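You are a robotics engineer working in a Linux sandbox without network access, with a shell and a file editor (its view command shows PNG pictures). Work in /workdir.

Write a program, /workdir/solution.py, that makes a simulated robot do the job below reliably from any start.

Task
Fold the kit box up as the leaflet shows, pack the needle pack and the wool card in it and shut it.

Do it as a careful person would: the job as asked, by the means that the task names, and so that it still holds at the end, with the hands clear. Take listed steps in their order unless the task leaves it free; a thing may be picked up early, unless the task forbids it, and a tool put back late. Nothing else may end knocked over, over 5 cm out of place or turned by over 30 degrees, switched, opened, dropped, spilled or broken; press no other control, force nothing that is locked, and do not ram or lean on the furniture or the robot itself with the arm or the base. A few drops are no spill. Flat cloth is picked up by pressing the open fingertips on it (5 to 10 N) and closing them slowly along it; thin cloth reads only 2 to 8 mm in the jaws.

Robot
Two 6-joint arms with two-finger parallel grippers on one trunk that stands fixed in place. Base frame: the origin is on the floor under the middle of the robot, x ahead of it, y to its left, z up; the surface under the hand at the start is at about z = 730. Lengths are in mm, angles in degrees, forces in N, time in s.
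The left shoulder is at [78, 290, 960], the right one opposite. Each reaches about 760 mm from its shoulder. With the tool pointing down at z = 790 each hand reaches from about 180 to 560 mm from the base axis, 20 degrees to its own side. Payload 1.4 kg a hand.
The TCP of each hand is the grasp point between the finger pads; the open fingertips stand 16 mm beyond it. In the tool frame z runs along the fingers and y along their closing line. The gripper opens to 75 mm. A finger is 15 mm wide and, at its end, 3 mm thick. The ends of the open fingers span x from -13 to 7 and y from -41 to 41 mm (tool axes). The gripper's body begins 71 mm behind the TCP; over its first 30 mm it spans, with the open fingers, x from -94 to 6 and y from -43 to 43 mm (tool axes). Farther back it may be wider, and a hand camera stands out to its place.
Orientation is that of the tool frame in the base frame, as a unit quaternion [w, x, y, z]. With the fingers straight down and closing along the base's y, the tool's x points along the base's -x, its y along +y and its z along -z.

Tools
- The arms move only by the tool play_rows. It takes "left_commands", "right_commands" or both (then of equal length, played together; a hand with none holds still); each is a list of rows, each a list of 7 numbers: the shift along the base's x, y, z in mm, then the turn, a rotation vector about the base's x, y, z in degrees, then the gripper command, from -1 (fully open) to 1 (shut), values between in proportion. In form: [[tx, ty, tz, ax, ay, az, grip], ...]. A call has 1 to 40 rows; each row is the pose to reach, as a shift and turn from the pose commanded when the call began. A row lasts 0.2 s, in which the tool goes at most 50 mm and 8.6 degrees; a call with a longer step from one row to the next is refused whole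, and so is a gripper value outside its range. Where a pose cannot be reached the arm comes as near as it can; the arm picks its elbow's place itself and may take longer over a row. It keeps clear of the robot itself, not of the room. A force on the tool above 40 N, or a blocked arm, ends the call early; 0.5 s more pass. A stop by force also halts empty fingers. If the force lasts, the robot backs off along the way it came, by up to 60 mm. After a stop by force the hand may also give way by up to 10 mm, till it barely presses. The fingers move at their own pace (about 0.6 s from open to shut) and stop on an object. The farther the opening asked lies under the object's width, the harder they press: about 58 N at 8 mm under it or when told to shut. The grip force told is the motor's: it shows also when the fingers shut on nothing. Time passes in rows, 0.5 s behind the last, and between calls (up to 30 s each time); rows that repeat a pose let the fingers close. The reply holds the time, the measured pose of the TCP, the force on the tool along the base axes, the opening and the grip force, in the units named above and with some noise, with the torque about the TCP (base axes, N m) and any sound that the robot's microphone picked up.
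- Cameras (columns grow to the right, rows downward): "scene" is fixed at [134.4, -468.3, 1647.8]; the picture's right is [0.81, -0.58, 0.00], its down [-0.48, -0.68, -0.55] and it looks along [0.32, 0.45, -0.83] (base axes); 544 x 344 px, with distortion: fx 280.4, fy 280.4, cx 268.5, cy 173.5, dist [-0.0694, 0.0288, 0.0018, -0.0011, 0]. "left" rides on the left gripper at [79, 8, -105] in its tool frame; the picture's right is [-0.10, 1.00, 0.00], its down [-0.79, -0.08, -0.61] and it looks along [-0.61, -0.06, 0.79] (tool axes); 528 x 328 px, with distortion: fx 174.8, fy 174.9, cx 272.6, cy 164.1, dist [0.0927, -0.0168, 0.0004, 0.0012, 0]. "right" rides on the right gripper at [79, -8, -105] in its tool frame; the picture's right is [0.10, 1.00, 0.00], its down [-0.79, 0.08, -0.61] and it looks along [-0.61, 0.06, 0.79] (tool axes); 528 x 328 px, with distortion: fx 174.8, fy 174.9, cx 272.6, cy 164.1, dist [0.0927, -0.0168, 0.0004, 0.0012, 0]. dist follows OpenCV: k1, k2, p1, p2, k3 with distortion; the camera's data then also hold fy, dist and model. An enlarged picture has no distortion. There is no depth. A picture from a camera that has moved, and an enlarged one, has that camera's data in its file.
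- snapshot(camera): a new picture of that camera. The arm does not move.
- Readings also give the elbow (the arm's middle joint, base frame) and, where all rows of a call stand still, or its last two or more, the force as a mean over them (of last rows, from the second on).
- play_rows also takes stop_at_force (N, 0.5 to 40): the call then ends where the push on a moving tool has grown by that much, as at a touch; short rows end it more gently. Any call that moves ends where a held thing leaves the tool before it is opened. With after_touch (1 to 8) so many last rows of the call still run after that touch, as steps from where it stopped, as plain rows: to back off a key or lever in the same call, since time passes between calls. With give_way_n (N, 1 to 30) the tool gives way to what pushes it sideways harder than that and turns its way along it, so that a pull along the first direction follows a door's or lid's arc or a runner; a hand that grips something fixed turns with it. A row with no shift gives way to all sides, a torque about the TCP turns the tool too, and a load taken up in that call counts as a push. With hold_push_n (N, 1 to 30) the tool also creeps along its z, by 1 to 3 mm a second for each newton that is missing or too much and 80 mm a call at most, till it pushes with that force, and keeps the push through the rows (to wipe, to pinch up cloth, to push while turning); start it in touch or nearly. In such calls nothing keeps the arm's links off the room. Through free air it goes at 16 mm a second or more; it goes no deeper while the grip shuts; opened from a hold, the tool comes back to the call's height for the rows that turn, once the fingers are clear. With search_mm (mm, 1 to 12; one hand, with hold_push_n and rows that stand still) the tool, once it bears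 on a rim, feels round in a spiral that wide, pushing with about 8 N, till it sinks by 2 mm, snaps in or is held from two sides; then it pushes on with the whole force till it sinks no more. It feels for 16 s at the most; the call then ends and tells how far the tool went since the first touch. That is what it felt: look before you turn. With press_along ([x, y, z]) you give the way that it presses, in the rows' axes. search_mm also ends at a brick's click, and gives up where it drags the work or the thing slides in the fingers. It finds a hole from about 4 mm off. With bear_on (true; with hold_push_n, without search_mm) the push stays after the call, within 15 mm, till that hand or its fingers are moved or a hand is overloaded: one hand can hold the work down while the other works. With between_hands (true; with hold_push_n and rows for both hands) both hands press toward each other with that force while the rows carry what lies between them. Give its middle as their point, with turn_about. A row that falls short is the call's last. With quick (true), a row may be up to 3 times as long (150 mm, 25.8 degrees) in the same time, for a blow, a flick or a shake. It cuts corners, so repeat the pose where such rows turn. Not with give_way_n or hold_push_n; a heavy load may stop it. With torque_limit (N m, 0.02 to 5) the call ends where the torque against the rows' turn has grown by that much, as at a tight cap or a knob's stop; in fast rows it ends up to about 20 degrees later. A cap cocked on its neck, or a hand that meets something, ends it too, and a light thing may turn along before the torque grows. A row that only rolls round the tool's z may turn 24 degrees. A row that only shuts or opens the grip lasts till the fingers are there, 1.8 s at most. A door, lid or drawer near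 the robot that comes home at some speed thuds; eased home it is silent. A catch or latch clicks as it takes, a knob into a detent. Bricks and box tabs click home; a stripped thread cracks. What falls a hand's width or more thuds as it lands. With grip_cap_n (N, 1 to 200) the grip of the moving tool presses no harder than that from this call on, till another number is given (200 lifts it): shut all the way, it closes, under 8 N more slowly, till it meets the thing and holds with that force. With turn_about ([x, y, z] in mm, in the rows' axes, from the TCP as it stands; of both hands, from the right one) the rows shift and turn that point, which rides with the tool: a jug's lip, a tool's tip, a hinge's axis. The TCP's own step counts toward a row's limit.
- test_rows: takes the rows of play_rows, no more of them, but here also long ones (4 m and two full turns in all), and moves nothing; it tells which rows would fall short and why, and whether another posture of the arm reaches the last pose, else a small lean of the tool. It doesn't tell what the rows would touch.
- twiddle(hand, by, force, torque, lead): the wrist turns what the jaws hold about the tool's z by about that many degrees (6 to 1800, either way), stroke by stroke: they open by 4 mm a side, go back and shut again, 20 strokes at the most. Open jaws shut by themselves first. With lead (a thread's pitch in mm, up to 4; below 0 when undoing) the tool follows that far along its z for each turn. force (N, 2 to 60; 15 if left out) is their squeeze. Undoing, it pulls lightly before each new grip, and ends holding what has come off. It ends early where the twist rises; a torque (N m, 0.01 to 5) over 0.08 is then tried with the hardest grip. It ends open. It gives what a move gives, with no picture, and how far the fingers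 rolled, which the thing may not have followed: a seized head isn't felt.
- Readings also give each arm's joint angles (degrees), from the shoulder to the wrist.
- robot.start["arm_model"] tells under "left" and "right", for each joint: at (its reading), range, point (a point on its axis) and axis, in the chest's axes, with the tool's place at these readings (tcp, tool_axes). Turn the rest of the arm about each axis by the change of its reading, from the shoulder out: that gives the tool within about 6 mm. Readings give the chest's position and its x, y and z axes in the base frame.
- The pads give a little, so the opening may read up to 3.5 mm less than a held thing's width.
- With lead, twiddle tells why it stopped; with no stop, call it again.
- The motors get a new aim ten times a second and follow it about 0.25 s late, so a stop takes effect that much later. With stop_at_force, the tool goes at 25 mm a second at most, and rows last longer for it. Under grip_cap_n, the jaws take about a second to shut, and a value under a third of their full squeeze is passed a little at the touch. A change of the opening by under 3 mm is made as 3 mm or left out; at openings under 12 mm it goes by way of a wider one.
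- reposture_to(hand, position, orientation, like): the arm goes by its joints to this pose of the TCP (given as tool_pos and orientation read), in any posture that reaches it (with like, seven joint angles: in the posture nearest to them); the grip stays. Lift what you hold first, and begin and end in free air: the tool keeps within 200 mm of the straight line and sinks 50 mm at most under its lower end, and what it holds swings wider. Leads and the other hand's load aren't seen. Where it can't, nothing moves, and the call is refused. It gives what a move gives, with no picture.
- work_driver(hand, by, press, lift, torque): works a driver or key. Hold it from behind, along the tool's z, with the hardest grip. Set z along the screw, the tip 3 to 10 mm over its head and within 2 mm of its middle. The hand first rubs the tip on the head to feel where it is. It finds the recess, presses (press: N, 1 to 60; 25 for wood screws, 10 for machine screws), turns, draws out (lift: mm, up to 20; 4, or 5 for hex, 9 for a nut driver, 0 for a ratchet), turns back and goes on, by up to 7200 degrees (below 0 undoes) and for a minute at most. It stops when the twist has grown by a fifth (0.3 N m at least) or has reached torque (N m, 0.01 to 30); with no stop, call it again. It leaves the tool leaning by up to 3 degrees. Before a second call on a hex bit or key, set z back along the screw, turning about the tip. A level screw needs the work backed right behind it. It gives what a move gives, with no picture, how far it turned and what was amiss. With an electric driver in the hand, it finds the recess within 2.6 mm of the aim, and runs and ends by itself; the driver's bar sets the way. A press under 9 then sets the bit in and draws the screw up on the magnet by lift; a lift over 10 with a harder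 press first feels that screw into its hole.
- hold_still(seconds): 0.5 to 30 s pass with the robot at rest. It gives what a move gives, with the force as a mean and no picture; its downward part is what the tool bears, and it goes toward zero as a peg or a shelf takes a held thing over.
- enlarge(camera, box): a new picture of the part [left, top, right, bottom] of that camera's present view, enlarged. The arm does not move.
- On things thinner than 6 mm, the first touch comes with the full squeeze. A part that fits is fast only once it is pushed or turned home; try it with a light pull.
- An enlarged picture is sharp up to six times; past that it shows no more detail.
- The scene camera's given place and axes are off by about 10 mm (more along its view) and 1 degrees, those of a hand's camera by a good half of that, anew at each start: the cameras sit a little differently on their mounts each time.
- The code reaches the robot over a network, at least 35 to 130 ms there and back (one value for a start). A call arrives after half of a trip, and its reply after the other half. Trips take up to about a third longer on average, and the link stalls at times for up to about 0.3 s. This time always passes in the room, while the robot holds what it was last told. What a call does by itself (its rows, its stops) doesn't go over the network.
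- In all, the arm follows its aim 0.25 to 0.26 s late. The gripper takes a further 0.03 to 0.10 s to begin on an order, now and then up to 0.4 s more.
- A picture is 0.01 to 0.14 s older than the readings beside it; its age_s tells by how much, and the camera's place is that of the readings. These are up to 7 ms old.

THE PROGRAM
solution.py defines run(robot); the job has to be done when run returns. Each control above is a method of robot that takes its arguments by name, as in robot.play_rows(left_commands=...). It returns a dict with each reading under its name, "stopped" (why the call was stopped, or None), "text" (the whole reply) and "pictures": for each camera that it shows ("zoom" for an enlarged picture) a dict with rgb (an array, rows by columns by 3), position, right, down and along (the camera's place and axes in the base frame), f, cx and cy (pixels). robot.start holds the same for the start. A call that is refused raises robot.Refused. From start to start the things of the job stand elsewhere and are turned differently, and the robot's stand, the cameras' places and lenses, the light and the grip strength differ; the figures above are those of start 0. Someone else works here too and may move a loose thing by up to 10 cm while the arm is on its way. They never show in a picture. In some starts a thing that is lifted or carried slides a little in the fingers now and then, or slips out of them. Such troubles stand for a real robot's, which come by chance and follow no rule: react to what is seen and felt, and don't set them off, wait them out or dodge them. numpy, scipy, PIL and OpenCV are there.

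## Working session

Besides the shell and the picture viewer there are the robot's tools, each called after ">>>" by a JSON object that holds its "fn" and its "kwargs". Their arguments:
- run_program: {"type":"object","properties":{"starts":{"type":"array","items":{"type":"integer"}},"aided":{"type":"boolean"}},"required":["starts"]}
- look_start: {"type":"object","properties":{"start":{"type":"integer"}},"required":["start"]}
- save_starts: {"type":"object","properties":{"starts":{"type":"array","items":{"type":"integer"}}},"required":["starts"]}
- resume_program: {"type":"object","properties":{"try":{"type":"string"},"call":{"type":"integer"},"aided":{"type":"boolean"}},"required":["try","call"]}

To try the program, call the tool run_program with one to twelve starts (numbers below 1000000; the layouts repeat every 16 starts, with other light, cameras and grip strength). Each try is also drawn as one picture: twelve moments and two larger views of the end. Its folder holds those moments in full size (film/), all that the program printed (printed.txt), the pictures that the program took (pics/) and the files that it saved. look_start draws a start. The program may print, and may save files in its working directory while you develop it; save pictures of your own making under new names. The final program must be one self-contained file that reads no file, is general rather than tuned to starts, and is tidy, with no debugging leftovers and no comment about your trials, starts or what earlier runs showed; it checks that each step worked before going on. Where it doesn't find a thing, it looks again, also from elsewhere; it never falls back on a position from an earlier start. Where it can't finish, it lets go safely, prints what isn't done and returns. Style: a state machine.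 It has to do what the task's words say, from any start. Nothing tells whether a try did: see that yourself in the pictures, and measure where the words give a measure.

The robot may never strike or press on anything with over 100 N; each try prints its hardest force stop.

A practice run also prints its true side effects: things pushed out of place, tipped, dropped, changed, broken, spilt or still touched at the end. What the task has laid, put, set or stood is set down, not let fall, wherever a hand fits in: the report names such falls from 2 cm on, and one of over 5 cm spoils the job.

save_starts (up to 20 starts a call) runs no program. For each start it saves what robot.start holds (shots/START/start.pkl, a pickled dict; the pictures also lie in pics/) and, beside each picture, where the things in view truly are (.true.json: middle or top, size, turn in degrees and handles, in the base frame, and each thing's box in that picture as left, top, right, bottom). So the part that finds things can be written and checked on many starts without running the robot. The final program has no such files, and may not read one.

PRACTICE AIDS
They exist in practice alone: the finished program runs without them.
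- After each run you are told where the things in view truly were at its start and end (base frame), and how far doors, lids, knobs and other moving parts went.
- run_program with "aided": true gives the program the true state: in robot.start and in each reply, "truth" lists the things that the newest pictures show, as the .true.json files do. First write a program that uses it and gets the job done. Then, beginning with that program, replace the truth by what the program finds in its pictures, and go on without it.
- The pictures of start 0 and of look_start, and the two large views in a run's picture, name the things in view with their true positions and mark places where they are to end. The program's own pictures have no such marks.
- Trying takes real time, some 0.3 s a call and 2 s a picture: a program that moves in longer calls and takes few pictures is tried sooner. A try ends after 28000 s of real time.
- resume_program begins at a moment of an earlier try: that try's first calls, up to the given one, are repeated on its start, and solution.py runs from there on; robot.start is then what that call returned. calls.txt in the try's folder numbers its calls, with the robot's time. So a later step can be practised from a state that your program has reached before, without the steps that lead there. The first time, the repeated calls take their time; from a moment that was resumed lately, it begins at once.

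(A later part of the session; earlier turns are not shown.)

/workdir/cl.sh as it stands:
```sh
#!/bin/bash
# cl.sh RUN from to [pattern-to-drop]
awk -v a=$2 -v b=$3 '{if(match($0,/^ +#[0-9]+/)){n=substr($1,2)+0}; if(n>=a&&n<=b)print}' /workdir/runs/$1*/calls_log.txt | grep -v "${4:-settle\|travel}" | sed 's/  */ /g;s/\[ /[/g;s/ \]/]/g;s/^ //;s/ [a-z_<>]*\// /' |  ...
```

```bash
cd /workdir && cut -c1-200 runs/080_start0/log.txt | sed 's/  */ /g'
```

```text
== find_blank #0 t=0 real=0 [518, 38] 3.0 t0 
== calibrate #4 t=6.2 real=5 [518, 38] 3.0 t0 
 calib 20 [2.3 4. 1.6 2.9 3.8 2. 2.1 2.7 1.2 1.4 2.4 2.6 2.2 2.7 1.8 1.2 0.8 2. 2. 3.1]
 edge 300.0 far 683 find_things [516. 35.9 3. ] [518, 38] 3.0 t0 
== find_things #48 t=100.4 real=63 [518, 38] 3.0 t0 
 found wool card [589.3 422.3] 131 [-2.7 -0.7 -0.2] calls 5
 found needle pack [ 573.3 -269. ] 137 [-2.7 -2. -0.1] calls 2
 see l (517,33,3) err[-0.8 -4.5 -0.2] q1.00/119/1
== make_room #58 t=130.9 real=76 [518, 38] 3.0 t0 
== sides #58 t=130.9 real=76 [518, 38] 3.0 t0 
 slide to (390,120,3)
 see l (394,113,3) err[-3.9 -1.9 0.5] q0.96/133/1
 stroke rs l cam+1 tilt0 roll33 d10 peak39 N21 room29
 see l (391,114,3) err[-2.3 -2.2 -0.1] rs=6/7 q0.96/236/2
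 stroke rs l cam+1 tilt0 roll33 d13 peak47 N22 room30
 see l (387,115,3) err[-2. -2. 0.6] rs=17/19 q0.95/236/2
 stroke rs l cam+1 tilt0 roll33 d15 peak60 N22 room31
 NOTE sides/stroke:1315 row 2 (left hand): the arm was blocked (hand on something o
 TROUBLE Trouble('the robot stopped a move') ['sides:1795', 'stroke:1315', 'move:360', 'move_both:369', 'play:405']
 see l (384,114,2) err[-4. -3. 0.4] ls=11/0 rs=23/24 q0.96/363/3
 stroke rs l cam+1 tilt0 roll33 d16 peak67 N23 room38
 see l (382,114,2) err[-2.1 -2.5 0.3] rs=27/30 q0.95/230/2
 stroke rs l cam+1 tilt0 roll45 d15 peak87 N18 room35
 see l (381,115,2) err[-2.8 -2. 0.5] rs=51/50 q0.99/206/2
 sweep_side #184-200
 see l (369,113,7) err[-2.1 -2. 0.6] rs=89/86 rfe=-15/-13 rbe=-14/-13 q0.96/243/2
 slide to (460,90,3)
 see l (463,89,6) err[-2.9 -1.8 -0.2] q1.00/138/1
 stroke ls l cam+1 tilt0 roll33 d13 peak52 N23 room5
 see l (463,89,5) err[-2.5 -2.1 0.4] ls=6/9 q0.99/391/2
 stroke ls l cam+1 tilt0 roll33 d13 peak47 N23 room5
 see l (465,88,6) err[-1.8 -2.9 0.6] ls=19/20 q0.96/341/2
 stroke ls l cam+1 tilt15 roll33 d15 peak62 N23 room16
 see l (465,89,6) err[-2.5 -2.1 0.7] ls=29/30 q0.98/354/2
 stroke ls l cam+1 tilt28 roll45 d15 peak89 N23 room3
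 see l (474,87,6) err[-2.7 -1.3 0.8] ls=40/41 q0.98/353/2
 stroke ls l cam+1 tilt15 roll33 d20 peak130 N23 room11
 see l (473,86,6) err[-2. -1.7 0.8] ls=68/68 q0.94/289/2
 sweep_side #328-347
 see l (475,84,5) err[-1.9 -4.7 -0.5] ls=91/90 lfe=-26/-28 lbe=-28/-28 q0.92/277/2
== ears #353 t=672.5 real=386 [477, 89] 5.0 t0 lbe=-28 lfe=-28 ls=90 rbe=-13 rfe=-13 rs=86
 slide to (405,50,3)
 see l (406,52,4) err[-3.8 -2.1 0.4] q0.90/130/1
 fold_ear #379-390
 fold_ear #390-401
 see l (407,51,4) err[-2.7 -2.7 0.3] rbe=93/92 lbe=90/90 rs=88/87 ls=87/90 q0.91/346/3
 slide to (405,-20,3)
 see l (407,-9,4) err[-1.3 -1.9 0.9] q0.97/124/1
 fold_ear #433-446
 fold_ear #446-460
 see r (404,-10,3) err[-4.3 -2.8 0.5] rfe=93/92 lfe=90/92 rs=87/87 ls=88/87 q0.98/393/3
== front_wall #471 t=966.6 real=555 [408, -7] 3.0 t0 lbe=90 lfe=92 ls=87 rbe=91 rfe=92 rs=87
 stroke iw r cam-1 tilt0 roll33 d6 peak37 N23 room24
 see r (405,-11,4) err[-3.1 -3.5 0.9] iw=12/13 q0.93/325/2
 stroke iw r cam-1 tilt0 roll33 d6 peak50 N23 room24
 see r (407,-13,4) err[-3.1 -3.4 0.8] iw=21/21 q0.93/319/2
 stroke iw r cam-1 tilt0 roll33 d6 peak58 N23 room24
 see r (408,-13,4) err[-3.3 -2.9 1. ] iw=25/26 q0.95/324/2
 pull_front #528-551
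 see r (407,-9,4) err[-3.4 -0.4 -0.5] fw=50/50 iw=27/26 q0.99/347/2
== wall_top #557 t=1119.7 real=636 [410, -9] 4.0 t0 fw=50 iw=26 lbe=90 lfe=92 ls=87 rbe=91 rfe=92 rs=85
 bend_wall_top #557-577
 see r (408,-9,4) err[-2.1 -0. -0.2] fw=44/45 iw=18/18 wt=36/35 q0.98/712/3
== inner_wall #587 t=1181.5 real=670 [410, -9] 4.0 t0 fw=45 iw=18 lbe=90 lfe=92 ls=87 rbe=91 rfe=92 rs=85 wt=35
 lock_front #587-614
 see r (408,-12,4) err[-1.6 -3.8 -0.2] fw=93/90 q0.87/319/2
 NOTE press_wall_top/press:1224 heard: click, click
 see r (408,-10,4) err[-2.3 -1.8 -0.2] fw=90/90 rs=92/89 ls=87/90 rbe=92/91 lbe=90/90 q0.97/273/2
== lid_creases #633 t=1271.7 real=718 [410, -8] 4.0 t0 fw=90 iw=98 lbe=90 lfe=90 ls=90 rbe=91 rfe=90 rs=89 wt=81
 slide to (390,-50,3)
 see l (395,-44,4) err[-1.7 -1.8 -0.3] q0.99/141/1
 stroke rlw l cam+1 tilt0 roll33 d10 peak40 N23 room35
 NOTE lid_creases/stroke:1315 row 2 (left hand): the arm was blocked (hand on something o
 TROUBLE Trouble('the robot stopped a move') ['lid_creases:1860', 'stroke:1315', 'move:360', 'move_both:369', 'play:405']
 see l (394,-45,5) err[-1.6 -2.4 1. ] llw=0/1 rlw=8/8 lf=2/0 q0.92/350/3
 stroke rlw l cam+1 tilt0 roll33 d18 peak54 N23 room37
 see l (391,-47,7) err[ 1.1 -2.7 0.7] rlw=19/19 q0.85/288/2
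 stroke rlw l cam+1 tilt0 roll33 d22 peak70 N23 room44
 see l (389,-47,8) err[ 0.9 -2.5 0.8] rlw=30/30 q0.86/283/2
 stroke rlw l cam+1 tilt0 roll45 d22 peak157 N23 room37
 NOTE lid_creases/stroke:1315 row 2 (left hand): the arm was blocked; the commanded pose 
 TROUBLE Trouble('the robot stopped a move') ['lid_creases:1860', 'stroke:1315', 'move:360', 'move_both:369', 'play:405']
 see l (383,-49,10) err[-1.1 -2. 0.6] llw=0/1 rlw=43/44 lf=1/1 q0.77/458/3
 slide to (390,-50,3)
 NOTE look/travel:1028 left hand out of reach, approached as far as the arm can: row 15 (row 15: the arm would meet the robot's body;
 see l (392,-48,7) err[-1.5 -1.1 -0.1] q0.87/125/1
 stroke rlw l cam+1 tilt0 roll45 d28 peak162 N23 room36
 see l (392,-50,7) err[-1.5 -2.7 0.5] rlw=89/87 q0.93/250/2
 slide to (460,-50,3)
 see l (460,-47,3) err[-1.1 -0.7 -0.3] q0.90/188/1
 stroke llw l cam+1 tilt0 roll33 d10 peak40 N23 room10
 see l (459,-47,3) err[-2.2 -1.2 -0.4] llw=15/16 q0.96/448/2
 stroke llw l cam+1 tilt0 roll33 d21 peak64 N23 room8
 see l (460,-47,3) err[-1.3 -1.3 0.7] llw=28/28 q0.92/395/2
 stroke llw l cam+1 tilt28 roll39 d21 peak89 N23 room10
 see l (460,-48,2) err[-0.9 -0.8 0.2] llw=36/37 q0.92/405/2
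 stroke llw l cam+1 tilt28 roll39 d25 peak155 N23 room8
 see l (460,-47,3) err[-0.2 -1.2 0.6] llw=84/85 q0.92/419/2
 stroke llw l cam-1 tilt0 roll33 d44 peak167 N23 room6
 see l (460,-49,3) err[-0.2 -2.6 1. ] llw=99/97 q0.89/334/2
 slide to (405,-30,3)
 see l (412,-32,3) err[-1.6 -1.4 0.3] q0.90/163/1
 stroke lf l cam-1 tilt0 roll33 d11 peak43 N23 room35
 see l (413,-35,4) err[-2.1 -1.5 -0.3] lf=15/15 q0.95/448/2
 stroke lf l cam-1 tilt0 roll33 d23 peak66 N23 room33
 see l (412,-39,4) err[-2.7 -0.7 -0.4] lf=29/27 q0.93/313/2
 stroke lf l cam-1 tilt0 roll33 d23 peak85 N23 room32
 see l (414,-42,4) err[-0.6 -5. 0.3] lf=42/43 q0.88/334/2
 stroke lf l cam-1 tilt0 roll33 d28 peak128 N23 room30
 see l (415,-41,4) err[ 0.2 -3.6 0.3] lf=74/76 q0.93/360/2
== back_wall #1006 t=1929.4 real=1033 [415, -37] 4.0 t0 fw=90 iw=98 lbe=89 lfe=90 llw=97 ls=90 lf=76 rbe=90 rfe=90 rlw=86 rs=89 wt=81
 lift_lid #1006-1021
 see l (414,-38,4) err[-1.3 -1. -0.4] bw=13/14 l=1/-1 q0.92/298/2
 sweep_lid #1028-1042
 see l (414,-39,4) err[-0.7 -2.3 -0.4] bw=41/41 l=0/0 q0.93/313/2
== pack #1049 t=2041.5 real=1083 [415, -37] 4.0 t0 bw=41 fw=90 iw=98 lbe=90 lfe=90 llw=90 ls=90 lf=76 rbe=90 rfe=90 rlw=86 rs=89 wt=81
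 found wool card [589.7 422.4] 131 [-2.3 -0.6 -0.2] calls 3
 transfer wool card left [ 3.3 -3.8 -8.7]
 see l (414,-38,4) err[-0.7 -1.4 -0.1] q1.00/104/1
 inside wool card True ([412.0, -57.0, 742.0], -177.0, 0)
 found needle pack [ 572.6 -268.6] 137 [-3.4 -1.6 -0.2] calls 2
 transfer needle pack right [ 1.3 -1.2 -9.8]
 see r (415,-40,5) err[ 0. -2.7 0.6] q0.82/133/1
 inside needle pack True ([417.0, -2.0, 743.0], 4.0, 0)
== shut #1097 t=2126.2 real=1118 [415, -37] 4.0 t0 bw=41 fw=90 iw=98 lbe=90 lfe=90 llw=90 ls=90 lf=76 rbe=90 rfe=90 rlw=86 rs=89 wt=81
 shut_lid #1097-1126
 see r (413,-38,4) err[-2. -0.2 0. ] bw=89/88 l=91/95 q1.00/335/2
END None #1136 t=2195.8 real=1147 [415, -38] 4.0 t0 bw=88 fw=90 iw=98 lbe=90 lfe=90 llw=90 ls=90 l=95 lf=85 rbe=90 rfe=90 rlw=88 rs=90 wt=81 ([411.0, -58.0, 742.0], -176.0) ([417.0, -2.0, 743.0], 4.0)
```

```bash
cd /workdir && for r in 080_start0 080_start2 080_start5 080_start8; do echo "## $r"; grep -n -B5 -A1 "NOTE [a-z_]*/stroke" runs/$r/calls_log.txt | grep -v "^--" | sed 's/  */ /g;s/\[ /[/g;s/ \]/]/g;s/^[0-9]*[-:] //;s/ [a-z_<>]*\// /' | cut -c1-150 | head -28; done
```

```text
## 080_start0
#129 stroke:1313 l[110.6 23. -0.5] m[-6.2 2. 1.8] w65 F11 | [389, 117] 2.0 t0 rs=19
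#130 stroke:1313 l[108.8 23.4 -4.] m[-4.4 1.6 5.3] w65 F23 | [389, 117] 2.0 t0 rs=19
#131 stroke:1315 l[105.2 23.2 -3.8] m[-0.8 1.8 5.1] w53 F22 | [391, 117] 2.0 t0 rs=19
#132 stroke:1315 l[71.9 23.5 -3.5] m[0. 1.5 7.] w51 F21 | [391, 117] 2.0 t0 rs=32
#133 stroke:1315 l[70.5 24.4 -5.4] m[1.4 0.6 9.5] w49 F19 | [390, 117] 2.0 t0 rs=45
NOTE stroke:1315 row 2 (left hand): the arm was blocked (hand on something o
#134 stroke:1315 l[82.4 23.1 1.] m[-10.5 1.9 3.6] w46 F1 | [389, 117] 2.0 t0 rs=29
#658 stroke:1313 l[102.9 203.5 -0.4] m[-3.4 -0.5 2.] w55 F12 | [397, -42] 3.0 t0 wt=81
#659 stroke:1313 l[101.6 203.1 -3.6] m[-2.1 -0.1 5.2] w55 F23 | [397, -42] 3.0 t0 wt=81
#660 stroke:1315 l[98.6 203.2 -3.7] m[0.9 -0.2 5.2] w46 F23 | [398, -42] 3.0 t0 wt=81
#661 stroke:1315 l[68.9 204.4 -3.9] m[3.1 -1.4 7.4] w46 F23 | [398, -42] 3.0 t0 rlw=14 wt=81
#662 stroke:1315 l[67.8 205.1 -6.] m[4.2 -2.1 10.] w42 F21 | [398, -42] 3.0 t0 rlw=26 wt=81
NOTE stroke:1315 row 2 (left hand): the arm was blocked (hand on something o
#663 stroke:1315 l[78.4 203.7 -0.] m[-6.4 -0.7 4.7] w39 F1 | [397, -42] 4.0 t0 rlw=8 wt=81
#722 stroke:1311 l[62.9 200.9 1.7] m[-2.9 2.1 1.3] w75 F5 | [388, -45] 7.0 t0 rlw=30 wt=81
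#723 stroke:1313 l[62.3 200.9 -1.7] m[-2.3 2.1 4.7] w75 F21 | [388, -45] 7.0 t0 rlw=30 wt=81
#724 stroke:1315 l[59. 201.8 -1.8] m[1. 1.2 4.8] w54 F21 | [388, -45] 7.0 t0 rlw=30 wt=81
#725 stroke:1315 l[56.7 201.4 -3.] m[3.3 1.6 6.6] w49 F22 | [388, -45] 7.0 t0 rlw=52 wt=81
#726 stroke:1315 l[53.9 202.6 -4.7] m[6.1 0.4 9.] w44 F20 | [388, -45] 7.0 t0 rlw=71 wt=81
NOTE stroke:1315 row 2 (left hand): the arm was blocked; the commanded pose 
#727 stroke:1315 l[67.3 200.4 3.1] m[-7.3 2.6 1.7] w35 F3 | [384, -47] 9.0 t0 rlw=62 wt=81
## 080_start2
#112 settle:418 r[110. -24.6 6.7] m[0.3 -0.4 0.4] w75 F2 | [388, -114] 5.0 t0 rs=12
#113 stroke:1311 r[110. -24.2 2.3] m[0.2 -0.8 -1.2] w74 F10 | [388, -114] 5.0 t0 rs=12
#114 stroke:1313 r[109.5 -24.3 1.3] m[0.8 -0.7 -0.2] w74 F13 | [388, -114] 5.0 t0 rs=12
#115 stroke:1313 r[111.9 -24.3 0.5] m[-6.6 -0.7 0.8] w66 F12 | [389, -114] 5.0 t0 rs=12
#116 stroke:1313 r[109.9 -23.7 -2.1] m[-4.6 -1.3 3.4] w65 F25 | [389, -114] 5.0 t0 rs=12
NOTE stroke:1315 row 1 (right hand): the force on the tool passed its limit at 40 N (the readings are from after the stop); the commanded pose is now 
#117 stroke:1315 r[110.3 -24.9 2.4] m[-4.9 -0.1 -1.1] w60 F2 | [390, -114] 5.0 t0 rs=12
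#278 stroke:1313 r[-114.4 24.7 -1.5] m[6.7 0.3 2.8] w62 F11 | [396, -109] 3.0 t0 rs=88
#279 stroke:1313 r[-114.7 24.9 -2.5] m[7. 0.1 3.8] w62 F22 | [396, -109] 3.0 t0 rs=88
#280 stroke:1315 r[-112.4 24.7 -2.7] m[4.7 0.3 4.1] w57 F25 | [396, -109] 3.0 t0 rs=88
#281 stroke:1315 r[-81.1 25.1 -1.6] m[4.6 -0.1 5.] w57 F22 | [396, -109] 3.0 t0 ls=14 rs=88
#282 stroke:1315 r[-80.1 25.4 -1.6] m[3.6 -0.4 5.6] w55 F23 | [396, -109] 3.0 t0 ls=28 rs=88
NOTE stroke:1315 row 2 (right hand): the force on the tool passed its limit at 40 N (the readings are from after the stop); the commanded pose is now 
#283 stroke:1315 r[-87.8 21.9 3.6] m[11.3 3.1 1.] w46 F1 | [399, -109] 3.0 t0 ls=15 rs=88
#765 stroke:1313 l[101.4 201.1 0.4] m[-1.9 1.9 1.2] w56 F13 | [409, -56] 3.0 t0 wt=80
#766 stroke:1313 l[98.9 202.1 -3.5] m[0.6 0.9 5.1] w55 F24 | [409, -56] 3.0 t0 wt=80
#767 stroke:1315 l[99.5 201.7 -2.5] m[-0. 1.3 4.1] w53 F24 | [409, -56] 3.0 t0 wt=80
#768 stroke:1315 l[70.6 203.5 -1.6] m[1.4 -0.5 5.] w53 F23 | [409, -56] 3.0 t0 rlw=16 wt=80
#769 stroke:1315 l[68. 204.4 -2.4] m[4. -1.4 6.5] w51 F22 | [409, -56] 3.0 t0 rlw=32 wt=80
NOTE stroke:1315 row 2 (left hand): the arm was blocked (hand on something o
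#770 stroke:1315 l[76.9 201.8 2.8] m[-4.9 1.2 1.8] w40 F1 | [406, -58] 4.0 t0 rlw=18 wt=80
#818 stroke:1311 l[61.7 202.3 2.8] m[-1.4 0.7 0.2] w75 F9 | [393, -60] 5.0 t0 rlw=28 wt=81
#819 stroke:1313 l[61.4 203.1 -0.5] m[-1.1 -0.1 3.5] w75 F22 | [393, -60] 5.0 t0 rlw=28 wt=81
#820 stroke:1315 l[60.5 203.3 -0.7] m[-0.3 -0.3 3.7] w60 F25 | [393, -60] 5.0 t0 rlw=28 wt=81
#821 stroke:1315 l[57.8 205. -1.4] m[2.5 -2. 5.] w55 F24 | [393, -60] 5.0 t0 rlw=49 wt=81
#822 stroke:1315 l[56.2 204.1 -2.9] m[4. -1.1 7.2] w45 F19 | [391, -61] 5.0 t0 rlw=66 wt=81
NOTE stroke:1315 row 2 (left hand): the arm was blocked (hand on something o
#823 stroke:1315 l[68.6 201.3 4.2] m[-8.3 1.7 0.7] w35 F1 | [388, -63] 7.0 t0 rlw=67 wt=81
## 080_start5
#106 stroke:1313 l[-112.9 -22.5 1.] m[5.2 -2.5 0.4] w62 F11 | [387, 122] 178.0 t0 
#107 stroke:1313 l[-110.6 -22.3 -2.1] m[2.9 -2.7 3.5] w62 F23 | [387, 122] 178.0 t0 
#108 stroke:1315 l[-109.3 -22.2 -1.7] m[1.6 -2.8 3.1] w56 F22 | [387, 122] 178.0 t0 
#109 stroke:1315 l[-78.1 -21.6 -0.4] m[1.6 -3.4 3.9] w55 F21 | [387, 122] 178.0 t0 ls=14
#110 stroke:1315 l[-73.9 -22.8 -3.7] m[-2.6 -2.2 7.7] w49 F16 | [385, 121] 178.0 t0 ls=8
NOTE stroke:1315 row 2 (left hand): the arm was blocked (hand on something o
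#111 stroke:1315 l[-78.1 -21.8 1.2] m[1.6 -3.2 3.4] w46 F1 | [382, 121] 178.0 t0 ls=8
## 080_start8
#102 settle:418 l[-109.9 -24.4 6.9] m[-0.7 -0.6 0.2] w75 F2 | [416, 119] 179.0 t0 ls=10
#103 stroke:1311 l[-110.2 -25.5 2.] m[-0.4 0.5 -0.9] w75 F10 | [416, 119] 179.0 t0 ls=10
#104 stroke:1313 l[-110. -25.9 2.] m[-0.6 0.9 -0.9] w75 F12 | [416, 119] 179.0 t0 ls=10
#105 stroke:1313 l[-111.4 -25.8 0.9] m[5.7 0.8 0.4] w65 F13 | [416, 119] 179.0 t0 ls=10
#106 stroke:1313 l[-109.5 -26.6 -0.8] m[3.7 1.6 2.1] w65 F25 | [416, 119] 179.0 t0 ls=10
NOTE stroke:1315 row 1 (left hand): the force on the tool passed its limit at 40 N (the readings are from after the stop); the commanded pose is now t
#107 stroke:1315 l[-108.6 -23.2 1.6] m[2.9 -1.8 -0.3] w53 F5 | [417, 118] 180.0 t0 ls=10
#143 stroke:1313 l[-108.8 -26.5 0.6] m[3.1 1.5 0.7] w65 F13 | [408, 125] 178.0 t0 ls=10
#144 stroke:1313 l[-107.4 -26.8 0.1] m[1.8 1.8 1.2] w65 F26 | [408, 125] 178.0 t0 ls=10
#145 stroke:1315 l[-105.4 -26.8 -0.7] m[-0.2 1.8 2.] w57 F26 | [410, 125] 178.0 t0 ls=10
#146 stroke:1315 l[-71.5 -28. -1.] m[-1.6 3. 4.5] w56 F25 | [410, 125] 178.0 t0 ls=25
#147 stroke:1315 l[-72.5 -29. -2.9] m[-0.6 4. 6.9] w50 F19 | [410, 125] 178.0 t0 ls=39
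NOTE stroke:1315 row 3 (left hand): the arm was blocked (hand on something o
#148 stroke:1315 l[-82.3 -26.2 1.7] m[9.2 1.2 3.] w47 F1 | [406, 125] 178.0 t0 ls=20
#189 stroke:1311 l[-74.7 -23.1 2.6] m[3.1 -1.9 0.4] w75 F6 | [404, 125] 178.0 t0 ls=29
#190 stroke:1313 l[-73.2 -23. 0.7] m[1.6 -2. 2.3] w75 F24 | [404, 125] 178.0 t0 ls=29
#191 stroke:1315 l[-73.3 -23.3 0.9] m[1.7 -1.7 2.1] w63 F26 | [404, 125] 178.0 t0 ls=29
#192 stroke:1315 l[-70. -23.2 0.7] m[-1.6 -1.8 2.9] w54 F23 | [404, 125] 179.0 t0 ls=44
#193 stroke:1315 l[-68.2 -25.4 -1.8] m[-3.4 0.4 6.1] w48 F23 | [402, 125] 179.0 t0 ls=58
NOTE stroke:1315 row 2 (left hand): the arm was blocked (hand on something o
#194 stroke:1315 l[-83. -23.3 5.] m[11.4 -1.7 -0.1] w40 F1 | [402, 124] 179.0 t0 ls=63
#214 stroke:1311 l[-74. -22.2 2.7] m[3.2 -2.8 0.3] w75 F6 | [400, 124] 179.0 t0 ls=33
#215 stroke:1313 l[-72.5 -22. 1.2] m[1.6 -3. 1.8] w75 F22 | [400, 124] 179.0 t0 ls=33
#216 stroke:1315 l[-68.9 -21.9 1.] m[-1.9 -3.1 2.] w55 F24 | [400, 124] 179.0 t0 ls=33
#217 stroke:1315 l[-68.2 -23. 0.5] m[-2.7 -2. 3.2] w51 F24 | [400, 124] 179.0 t0 ls=50
#218 stroke:1315 l[-65.5 -25. -1.9] m[-5.3 0. 6.2] w47 F22 | [400, 124] 179.0 t0 ls=67
NOTE stroke:1315 row 2 (left hand): the arm was blocked (hand on something o
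#219 stroke:1315 l[-79.4 -22.8 3.8] m[8.5 -2.2 1.] w42 F3 | [396, 123] 179.0 t0 ls=64
```

```bash
cd /workdir && ./cl.sh 080_start5 580 592 travel; ./cl.sh 080_start5 678 690 travel; echo;./cl.sh 080_start2 636 648 travel; ./cl.sh 080_start2 691 703 travel; echo; ./cl.sh 080_start0 566 578 travel
```

```text
#580 settle:418 l[5.2 -127.2 105.7] m[-0.2 -0.2 -1.9] w28 F1 r[0.8 171. -0.8] m[-0.8 -1. 3.8] w0 F15 | [408, 42] 178.0 t0 fw=50 iw=27
#581 bend_wall_top:1426 l[7.7 -110.4 42.4] m[-2.7 0.6 -2.2] w28 F1 r[0.8 171. -0.8] m[-0.8 -1. 3.8] w0 F15 | [408, 42] 178.0 t0 fw=50 iw=27
#582 settle:418 l[4.6 -109.3 40.9] m[0.4 -0.4 -0.7] w28 F2 r[0.8 171. -0.8] m[-0.8 -1. 3.8] w0 F14 | [408, 42] 178.0 t0 fw=50 iw=27
#583 bend_wall_top:1428 l[3. -105.1 43.9] m[2. -4.6 -3.7] w3 F6 r[0.6 171. -0.7] m[-0.6 -1. 3.7] w0 F13 | [408, 42] 178.0 t0 fw=62 iw=4 wt=10
#584 bend_wall_top:1430 l[3.3 -94.2 48.3] m[1.7 -15.5 -8.1] w3 F8 r[0.6 171. -0.8] m[-0.6 -1. 3.8] w0 F13 | [408, 42] 178.0 t0 fw=78 iw=4 wt=9
#585 bend_wall_top:1430 l[3.1 -83.5 49.6] m[1.9 -26.2 -9.4] w3 F11 r[0.6 171. -0.7] m[-0.6 -1. 3.7] w0 F13 | [408, 42] 178.0 t0 fw=90 iw=4 wt=13
#586 bend_wall_top:1430 l[3.4 -83.3 50.4] m[1.6 -26.4 -10.2] w3 F12 r[0.6 171. -0.7] m[-0.6 -1. 3.7] w0 F13 | [408, 42] 178.0 t0 fw=90 iw=4 wt=33
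#587 bend_wall_top:1431 l[3.3 -83.2 50.3] m[1.7 -26.5 -10.1] w3 F13 r[0.5 170.9 -0.8] m[-0.5 -0.9 3.8] w0 F14 | [408, 42] 178.0 t0 fw=90 iw=3 wt=33
#588 bend_wall_top:1432 l[3.1 -100.4 47.5] m[1.9 -9.3 -7.3] w3 F5 r[0.7 171. -0.8] m[-0.7 -1. 3.8] w0 F15 | [408, 42] 178.0 t0 fw=68 wt=32
#589 let_go:1051 l[3.5 -104.7 45.8] m[1.5 -5. -5.7] w26 F1 r[0.7 171. -0.8] m[-0.7 -1. 3.8] w0 F16 | [408, 42] 178.0 t0 fw=59 iw=15 wt=16
#590 let_go:1052 l[19.3 -99.7 98.7] m[2.5 1.3 3.3] w26 F2 r[0.7 171. -0.7] m[-0.7 -1. 3.7] w0 F16 | [408, 42] 178.0 t0 fw=56 iw=17 wt=16
#591 lift:1046 l[19.3 -99.4 98.7] m[2.6 0.9 3.3] w26 F1 r[-2.7 167.6 43.] m[2.7 2.4 0.] w0 F1 | [408, 42] 178.0 t0 fw=56 iw=17 wt=16
bend_wall_top #569-591
#678 settle:418 l[5.1 -109.1 41.3] m[-0.1 -0.7 -1.2] w28 F3 r[1.9 171.3 -0.1] m[-1.9 -1.3 3.1] w0 F12 | [409, 43] 178.0 t0 fw=52 iw=13 wt=19
#679 settle:418 l[5.2 -108.7 40.6] m[-0.2 -1.1 -0.5] w28 F2 r[1.9 171.3 -0.1] m[-1.9 -1.3 3.1] w0 F13 | [409, 43] 178.0 t0 fw=52 iw=13 wt=19
#680 settle:418 l[5.4 -108.8 40.6] m[-0.4 -1. -0.5] w28 F1 r[1.9 171.3 -0.1] m[-1.9 -1.3 3.1] w0 F12 | [409, 43] 178.0 t0 fw=52 iw=13 wt=19
#681 bend_wall_top:1428 l[5.2 -107. 42.4] m[-0.2 -2.9 -2.3] w3 F5 r[1.9 171.3 -0.1] m[-1.9 -1.3 3.1] w0 F11 | [409, 43] 178.0 t0 fw=58 wt=26
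#682 bend_wall_top:1430 l[5. -99.3 46.7] m[0. -10.6 -6.6] w3 F8 r[1.8 171.2 -0.1] m[-1.8 -1.2 3.1] w0 F11 | [409, 43] 178.0 t0 fw=70 wt=27
#683 bend_wall_top:1430 l[5. -91.7 49.] m[-0. -18.1 -8.9] w3 F10 r[1.8 171.2 -0.1] m[-1.8 -1.2 3.1] w0 F11 | [409, 43] 178.0 t0 fw=80 wt=32
#684 bend_wall_top:1430 l[5.4 -89.2 49.6] m[-0.4 -20.6 -9.5] w4 F11 r[1.9 171.3 -0.1] m[-1.9 -1.3 3.1] w0 F12 | [409, 43] 178.0 t0 fw=83 wt=45
#685 bend_wall_top:1431 l[5.4 -89.3 49.6] m[-0.4 -20.6 -9.5] w4 F11 r[1.9 171.3 -0.1] m[-1.9 -1.3 3.1] w0 F12 | [409, 43] 178.0 t0 fw=82 wt=45
#686 bend_wall_top:1432 l[5.1 -104.3 45.3] m[-0.1 -5.6 -5.2] w3 F6 r[1.9 171.3 -0.2] m[-1.9 -1.3 3.2] w0 F13 | [409, 43] 178.0 t0 fw=62 wt=39
#687 let_go:1051 l[5.1 -106.5 44.6] m[-0.1 -3.4 -4.5] w26 F1 r[2. 170.9 -0.3] m[-2. -0.9 3.3] w0 F15 | [409, 43] 178.0 t0 fw=56 iw=10 wt=24
#688 let_go:1052 l[21.3 -98.5 103.9] m[0.6 -0.3 -2.] w26 F1 r[2.1 170.9 -0.2] m[-2.1 -0.9 3.2] w0 F14 | [409, 43] 178.0 t0 fw=52 iw=12 wt=24
#689 lift:1046 l[21.3 -98.4 103.9] m[0.6 -0.4 -2.] w26 F1 r[-4.2 168. 44.2] m[4.2 2. -1.2] w0 F1 | [409, 43] 178.0 t0 fw=52 iw=12 wt=24
bend_wall_top #669-689

#636 settle:418 l[-2.2 172.9 0.6] m[2.2 -2.9 2.4] w0 F13 r[-5.4 -110.5 38.] m[0.4 -0.9 0.7] w28 F1 | [409, -57] 3.0 t0 fw=48 iw=26
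#637 settle:418 l[-2.3 172.9 0.6] m[2.3 -2.9 2.4] w0 F13 r[-2.6 -109.9 41.4] m[-2.4 -1.4 -2.7] w28 F1 | [409, -57] 3.0 t0 fw=48 iw=26
#638 settle:418 l[-2.2 173. 0.6] m[2.2 -3. 2.4] w0 F14 r[-6.7 -112.6 36.6] m[1.7 1.2 2.2] w28 F1 | [409, -57] 3.0 t0 fw=48 iw=26
#639 bend_wall_top:1428 l[-2.1 173. 0.5] m[2.1 -3. 2.5] w0 F13 r[-6. -106.5 42.2] m[1. -4.8 -3.5] w3 F2 | [409, -57] 3.0 t0 fw=61 iw=4 wt=7
#640 bend_wall_top:1430 l[-2.1 173. 0.5] m[2.1 -3. 2.5] w0 F12 r[-5.1 -95.1 46.2] m[0.1 -16.3 -7.5] w2 F12 | [409, -57] 3.0 t0 fw=77 iw=4 wt=7
#641 bend_wall_top:1430 l[-2. 172.9 0.5] m[2. -2.9 2.5] w0 F13 r[-5.2 -83.8 48.] m[0.2 -27.5 -9.3] w3 F14 | [409, -57] 3.0 t0 fw=90 iw=3 wt=11
#642 bend_wall_top:1430 l[-2. 172.9 0.5] m[2. -2.9 2.5] w0 F12 r[-4.9 -83.6 49.1] m[-0.1 -27.7 -10.4] w4 F16 | [409, -57] 3.0 t0 fw=90 wt=33
#643 bend_wall_top:1431 l[-2. 172.9 0.5] m[2. -2.9 2.5] w0 F14 r[-4.9 -83.5 49.1] m[-0.1 -27.8 -10.4] w4 F15 | [409, -57] 3.0 t0 fw=90 wt=33
#644 bend_wall_top:1432 l[-2.1 173. 0.5] m[2.1 -3. 2.5] w0 F14 r[-5.4 -99.2 46.2] m[0.4 -12.1 -7.4] w3 F8 | [409, -57] 3.0 t0 fw=69 wt=28
#645 let_go:1051 l[-2.1 173.2 0.6] m[2.1 -3.2 2.4] w0 F13 r[-5.7 -107.6 42.3] m[0.7 -3.7 -3.5] w26 F2 | [409, -57] 3.0 t0 fw=58 iw=13 wt=15
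#646 let_go:1052 l[-2.1 173.2 0.6] m[2.1 -3.2 2.4] w0 F14 r[-21.2 -103.6 98.] m[-0.6 0.9 2.9] w26 F1 | [409, -57] 3.0 t0 fw=56 iw=14 wt=15
#647 lift:1046 l[2.1 168.4 43.7] m[-2.1 1.6 -0.7] w0 F2 r[-21.4 -103.7 98.] m[-0.4 1. 2.9] w26 F1 | [409, -57] 3.0 t0 fw=56 iw=14 wt=15
bend_wall_top #625-647
#691 settle:418 l[-1.8 172.8 0.2] m[1.8 -2.8 2.8] w0 F15 r[-5.6 -109.7 38.8] m[0.6 -0.6 0.8] w28 F2 | [409, -57] 3.0 t0 fw=51 iw=13 wt=21
#692 settle:418 l[-1.5 173.1 0.3] m[1.5 -3.1 2.7] w0 F14 r[-4.5 -111.6 39.4] m[-0.5 1.3 0.3] w28 F1 | [409, -57] 3.0 t0 fw=51 iw=13 wt=21
#693 settle:418 l[-1.5 173.1 0.3] m[1.5 -3.1 2.7] w0 F14 r[-4.8 -110.2 39.3] m[-0.2 -0.1 0.4] w28 F2 | [409, -57] 3.0 t0 fw=51 iw=13 wt=21
#694 bend_wall_top:1428 l[-1.5 173.1 0.2] m[1.5 -3.1 2.8] w0 F14 r[-5.3 -105.8 42.9] m[0.3 -4.5 -3.2] w3 F2 | [409, -57] 3.0 t0 fw=58 wt=27
#695 bend_wall_top:1430 l[-1.5 173.1 0.2] m[1.5 -3.1 2.8] w0 F13 r[-5.6 -100.1 45.8] m[0.6 -10.2 -6.1] w3 F9 | [409, -57] 3.0 t0 fw=67 wt=32
#696 bend_wall_top:1430 l[-1.4 173.1 0.2] m[1.4 -3.1 2.8] w0 F14 r[-5.2 -98. 47.5] m[0.2 -12.3 -7.8] w3 F12 | [409, -57] 3.0 t0 fw=70 wt=43
#697 bend_wall_top:1430 l[-1.4 173.1 0.2] m[1.4 -3.1 2.8] w0 F15 r[-5.2 -104.7 45.1] m[0.2 -5.6 -5.4] w4 F9 | [409, -57] 3.0 t0 fw=60 wt=71
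#698 bend_wall_top:1431 l[-1.4 173.1 0.2] m[1.4 -3.1 2.8] w0 F15 r[-5.1 -105.1 45.] m[0.1 -5.2 -5.3] w4 F8 | [409, -57] 3.0 t0 fw=60 wt=72
#699 bend_wall_top:1432 l[-1.5 173.1 0.2] m[1.5 -3.1 2.8] w0 F15 r[-5.1 -112.5 40.5] m[0.1 2.2 -0.8] w3 F3 | [409, -57] 3.0 t0 fw=48 wt=54
#700 let_go:1051 l[-1.5 173.1 0.2] m[1.5 -3.1 2.8] w0 F15 r[-4.9 -111. 40.1] m[-0.1 0.7 -0.4] w26 F1 | [409, -57] 3.0 t0 fw=48 iw=8 wt=39
#701 let_go:1052 l[-1.5 173. 0.1] m[1.5 -3. 2.9] w0 F15 r[-19.8 -101.3 99.2] m[-2. 1.3 2.4] w26 F1 | [409, -57] 3.0 t0 fw=48 iw=8 wt=39
#702 lift:1046 l[0.3 169.1 43.2] m[-0.3 0.9 -0.2] w0 F1 r[-19.8 -100.8 99.5] m[-2.1 0.8 2.1] w26 F1 | [409, -57] 3.0 t0 fw=48 iw=8 wt=39
bend_wall_top #680-702

#566 bend_wall_top:1426 l[0.4 171.3 -1.7] m[-0.4 -1.3 4.7] w0 F14 r[-5.2 -108.3 41.8] m[0.2 -1.1 -1.3] w29 F0 | [410, -9] 4.0 t0 fw=50 iw=26
#567 settle:418 l[0.4 171.3 -1.7] m[-0.4 -1.3 4.7] w0 F14 r[-6.2 -108.1 39.9] m[1.2 -1.4 0.6] w29 F1 | [410, -9] 4.0 t0 fw=50 iw=26
#568 settle:418 l[0.4 171.3 -1.7] m[-0.4 -1.3 4.7] w0 F13 r[-5. -109.9 40.7] m[0. 0.5 -0.3] w29 F2 | [410, -9] 4.0 t0 fw=50 iw=26
#569 bend_wall_top:1428 l[0.4 171.3 -1.7] m[-0.4 -1.3 4.7] w0 F13 r[-3.6 -107.4 43.4] m[-1.4 -2. -2.9] w3 F4 | [410, -9] 4.0 t0 fw=55 iw=7 wt=11
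#570 bend_wall_top:1430 l[0.4 171.3 -1.7] m[-0.4 -1.3 4.7] w0 F13 r[-4. -104.1 45.] m[-1. -5.3 -4.6] w3 F7 | [410, -9] 4.0 t0 fw=60 iw=11 wt=21
#571 bend_wall_top:1430 l[0.4 171.3 -1.7] m[-0.4 -1.3 4.7] w0 F14 r[-5.1 -109.2 41.2] m[0.1 -0.2 -0.8] w3 F6 | [410, -9] 4.0 t0 fw=51 iw=13 wt=49
#572 bend_wall_top:1430 l[0.4 171.3 -1.7] m[-0.4 -1.3 4.7] w0 F14 r[-5.7 -108.5 41.9] m[0.7 -0.9 -1.5] w3 F6 | [410, -9] 4.0 t0 fw=51 iw=16 wt=65
#573 bend_wall_top:1431 l[0.4 171.3 -1.7] m[-0.4 -1.3 4.7] w0 F15 r[-5.7 -108.5 41.9] m[0.7 -1. -1.5] w3 F6 | [410, -9] 4.0 t0 fw=51 iw=16 wt=66
#574 bend_wall_top:1432 l[0.3 171.3 -1.7] m[-0.3 -1.3 4.7] w0 F15 r[-4.1 -112.9 39.2] m[-0.9 3.4 1.3] w3 F3 | [410, -9] 4.0 t0 fw=45 iw=9 wt=50
#575 let_go:1051 l[0.3 171.3 -1.7] m[-0.3 -1.3 4.7] w0 F14 r[-4.9 -112.1 38.3] m[-0.1 2.6 2.1] w26 F1 | [410, -9] 4.0 t0 fw=45 iw=18 wt=35
#576 let_go:1052 l[0.3 171.3 -1.7] m[-0.3 -1.3 4.7] w0 F13 r[-20.3 -97.3 102.5] m[-1.5 -0.4 -0.4] w26 F2 | [410, -9] 4.0 t0 fw=45 iw=18 wt=35
#577 lift:1046 l[5. 167.7 42.2] m[-5. 2.3 0.8] w0 F1 r[-20.2 -97.2 102.5] m[-1.6 -0.5 -0.4] w26 F1 | [410, -9] 4.0 t0 fw=45 iw=18 wt=35
bend_wall_top #557-577
```

```bash
cd /workdir && cat t16.py | head -40; ls runs/080_start8 | head -20 | tr '\n' ' '; grep -n "STATE" runs/080_start8/calls_log.txt | sed -n 8,16p | tr '\n' ' '; ls runs/080_start8/p03[0-4]*.pkl | tr '\n' ' '; head -c 1500 runs/080_start8/calls.txt
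```

```text
exec(open('dev/vt.py').read())
run=sys.argv[1];ims=[];CL='c' in sys.argv
for n in [a for a in sys.argv[2:] if a!='c']:
    f=sorted(x for x in glob.glob(f'runs/{run}*/p*.pkl') if int(x[-8:-4])>=int(n))[0]
    d=pickle.load(open(f,'rb'));a=Arm.__new__(Arm);vars(a).update(d['arms'][d['hand']]);v=View(a,d['pic'],d['other']);B=Box(*d['box']);T=tbox(list(d['truth'].values()),B.angles)[0]
    B=Box(B.x,B.y,B.yaw,T.angles);F=Fit([v],B).search().refine();box,c=F.model(F.values);print(f,round(F.share,2),F.count,v.camera()[0])
    ims+=[paint(v,box,c[0],False)]+[paint(v)]*CL
sheet(ims,2 if CL else 3 if len(ims)>4 else 2)
calls.txt calls_log.txt film film.png log.txt p0002.pkl p0004.pkl p0007.pkl p0009.pkl p0011.pkl p0013.pkl p0016.pkl p0018.pkl p0021.pkl p0025.pkl p0027.pkl p0031.pkl p0033.pkl p0035.pkl p0037.pkl 208:STATE sides 205 423.0 236:STATE sides 230 473.3 251:STATE sides 243 502.9 273:STATE sides 264 543.7 298:STATE sides 288 598.6 314:STATE sides 303 636.1 354:STATE sides 345 726.2 372:STATE sides 362 765.1 395:STATE sides 384 814.3 runs/080_start8/p0301.pkl runs/080_start8/p0303.pkl runs/080_start8/p0326.pkl runs/080_start8/p0328.pkl runs/080_start8/p0330.pkl runs/080_start8/p0333.pkl runs/080_start8/p0336.pkl runs/080_start8/p0341.pkl runs/080_start8/p0343.pkl runs/080_start8/p0345.pkl 1 3.8 s play_rows
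2 3.9 s snapshot
3 7.9 s play_rows
4 8.0 s snapshot
5 12.5 s play_rows
6 16.0 s play_rows
7 16.1 s snapshot
8 20.8 s play_rows
9 20.9 s snapshot
10 24.9 s play_rows
11 25.0 s snapshot
12 28.8 s play_rows
13 28.9 s snapshot
14 33.6 s play_rows
15 35.3 s play_rows
16 35.4 s snapshot
17 40.2 s play_rows
18 40.4 s snapshot
19 43.6 s play_rows
20 44.5 s play_rows
21 44.6 s snapshot
22 45.8 s play_rows
23 51.1 s play_rows
24 52.1 s play_rows
25 52.2 s snapshot
26 56.2 s play_rows
27 56.3 s snapshot
28 61.2 s play_rows
29 62.4 s play_rows
30 67.4 s play_rows
31 67.5 s snapshot
32 72.9 s play_rows
33 73.0 s snapshot
34 77.4 s play_rows
35 77.5 s snapshot
36 82.3 s play_rows
37 82.5 s snapshot
38 86.8 s play_rows
39 87.0 s snapshot
40 90.8 s play_rows
41 90.9 s snapshot
42 94.9 s play_rows
43 95.0 s snapshot
44 98.8 s play_rows
45 98.9 s snapshot
46 102.5 s play_rows
47 102.7 s snapshot
48 108.6 s play_rows
49 110.9 s play_rows
50 115.5 s play_rows
51 118.4 s play_rows
52 118.5 s snapshot
53 123.1 s play_rows
54 123.2 s snapshot
55 128.0 s play_rows
56 131.2 s play_rows
57 135.6 s play_rows
58 135.7 s snapshot
59 141.7 s play_rows
60 142.5 s play_rows
61 144.2 s play_rows
62 148.4 s play_rows
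63 150.1 s play_rows
64 154.7 s play_rows
65 155.6 s play_rows
66 156.4 s play_rows
67 157.3 s play_rows
68 158.7 s play_rows
69 162.6 s play_rows
70 167.5 s play_rows
71 168.6 s play_rows
72 168.7 s snapshot
73 173.8 s play_rows
74 175.4 s play_rows
75 180.3 s play_rows
76 181.
```

```bash
cd /workdir && cat dev/vt.py | head -30; python3 t16.py 080_start8 326 328 330 333 336 341
```

```text
import pickle,json,glob,time,sys
from PIL import Image
for f in('a_geom','b_arm','c_box','d_see'): exec(open(f'/workdir/src/{f}.py').read())
np.set_printoptions(precision=1,suppress=True,linewidth=200)
def load(i):
    s=pickle.load(open(f'/workdir/shots/{i}/start.pkl','rb'));T={}
    for f in glob.glob(f'/workdir/shots/{i}/pics/*.true.json'):
        t=json.load(open(f));T.update({x['name']:x for x in(t['things'] if isinstance(t,dict) else t)})
    return s,T
def paint(v,box=None,cam=None,classes=True,k=1):
    im=np.clip(v.rgb,0,255).astype('u1')
    if classes:
        im=im//2
        for m,c in((v.table,(60,60,127)),(v.card,(0,127,0)),(v.things['wool card'],(127,0,127)),(v.things['needle pack'],(0,127,127)),(~v.open,(60,0,0))): im[m]+=np.array(c,'u1')
    im=cv2.resize(im,None,fx=k,fy=k,interpolation=cv2.INTER_CUBIC)
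    if box:
        d=v.drawn(box,cam or v.camera(),k).astype('u1');im[(cv2.dilate(d,np.ones((3,3)))-d)>0]=(255,255,0) if classes else (0,0,255)
    return im
def sheet(ims,cols,name='a',scale=1):
    ims=ims+[0*ims[0]]*(-len(ims)%cols);a=np.vstack([np.hstack(ims[i:i+cols]) for i in range(0,len(ims),cols)])
    Image.fromarray(cv2.resize(a,None,fx=scale,fy=scale,interpolation=cv2.INTER_AREA)).save(f'/workdir/v/{name}.png')
def tbox(truth,old=None):
    t=truth['things'] if isinstance(truth,dict) else truth;T={x['name']:x for x in t};k=T['kit box']
    box=Box(k['centre'][0],k['centre'][1],k['yaw'],old)
    for n in CREASES:
        if 'kit box '+n in T: box.angles[n]=T['kit box '+n]['now']
    return box,T


NONE=np.zeros((0,4))
runs/080_start8/p0326.pkl 0.33 76 [273.5 243.3 840.2]
runs/080_start8/p0328.pkl 0.61 123 [222.8  97.2 908.6]
runs/080_start8/p0330.pkl 0.83 60 [328.8 214.7 925.5]
runs/080_start8/p0333.pkl 0.65 108 [205.7  22.7 852.8]
runs/080_start8/p0336.pkl 0.66 134 [203.3  84.2 862.2]
runs/080_start8/p0341.pkl 0.62 89 [258.7  92.3 853.3]
```

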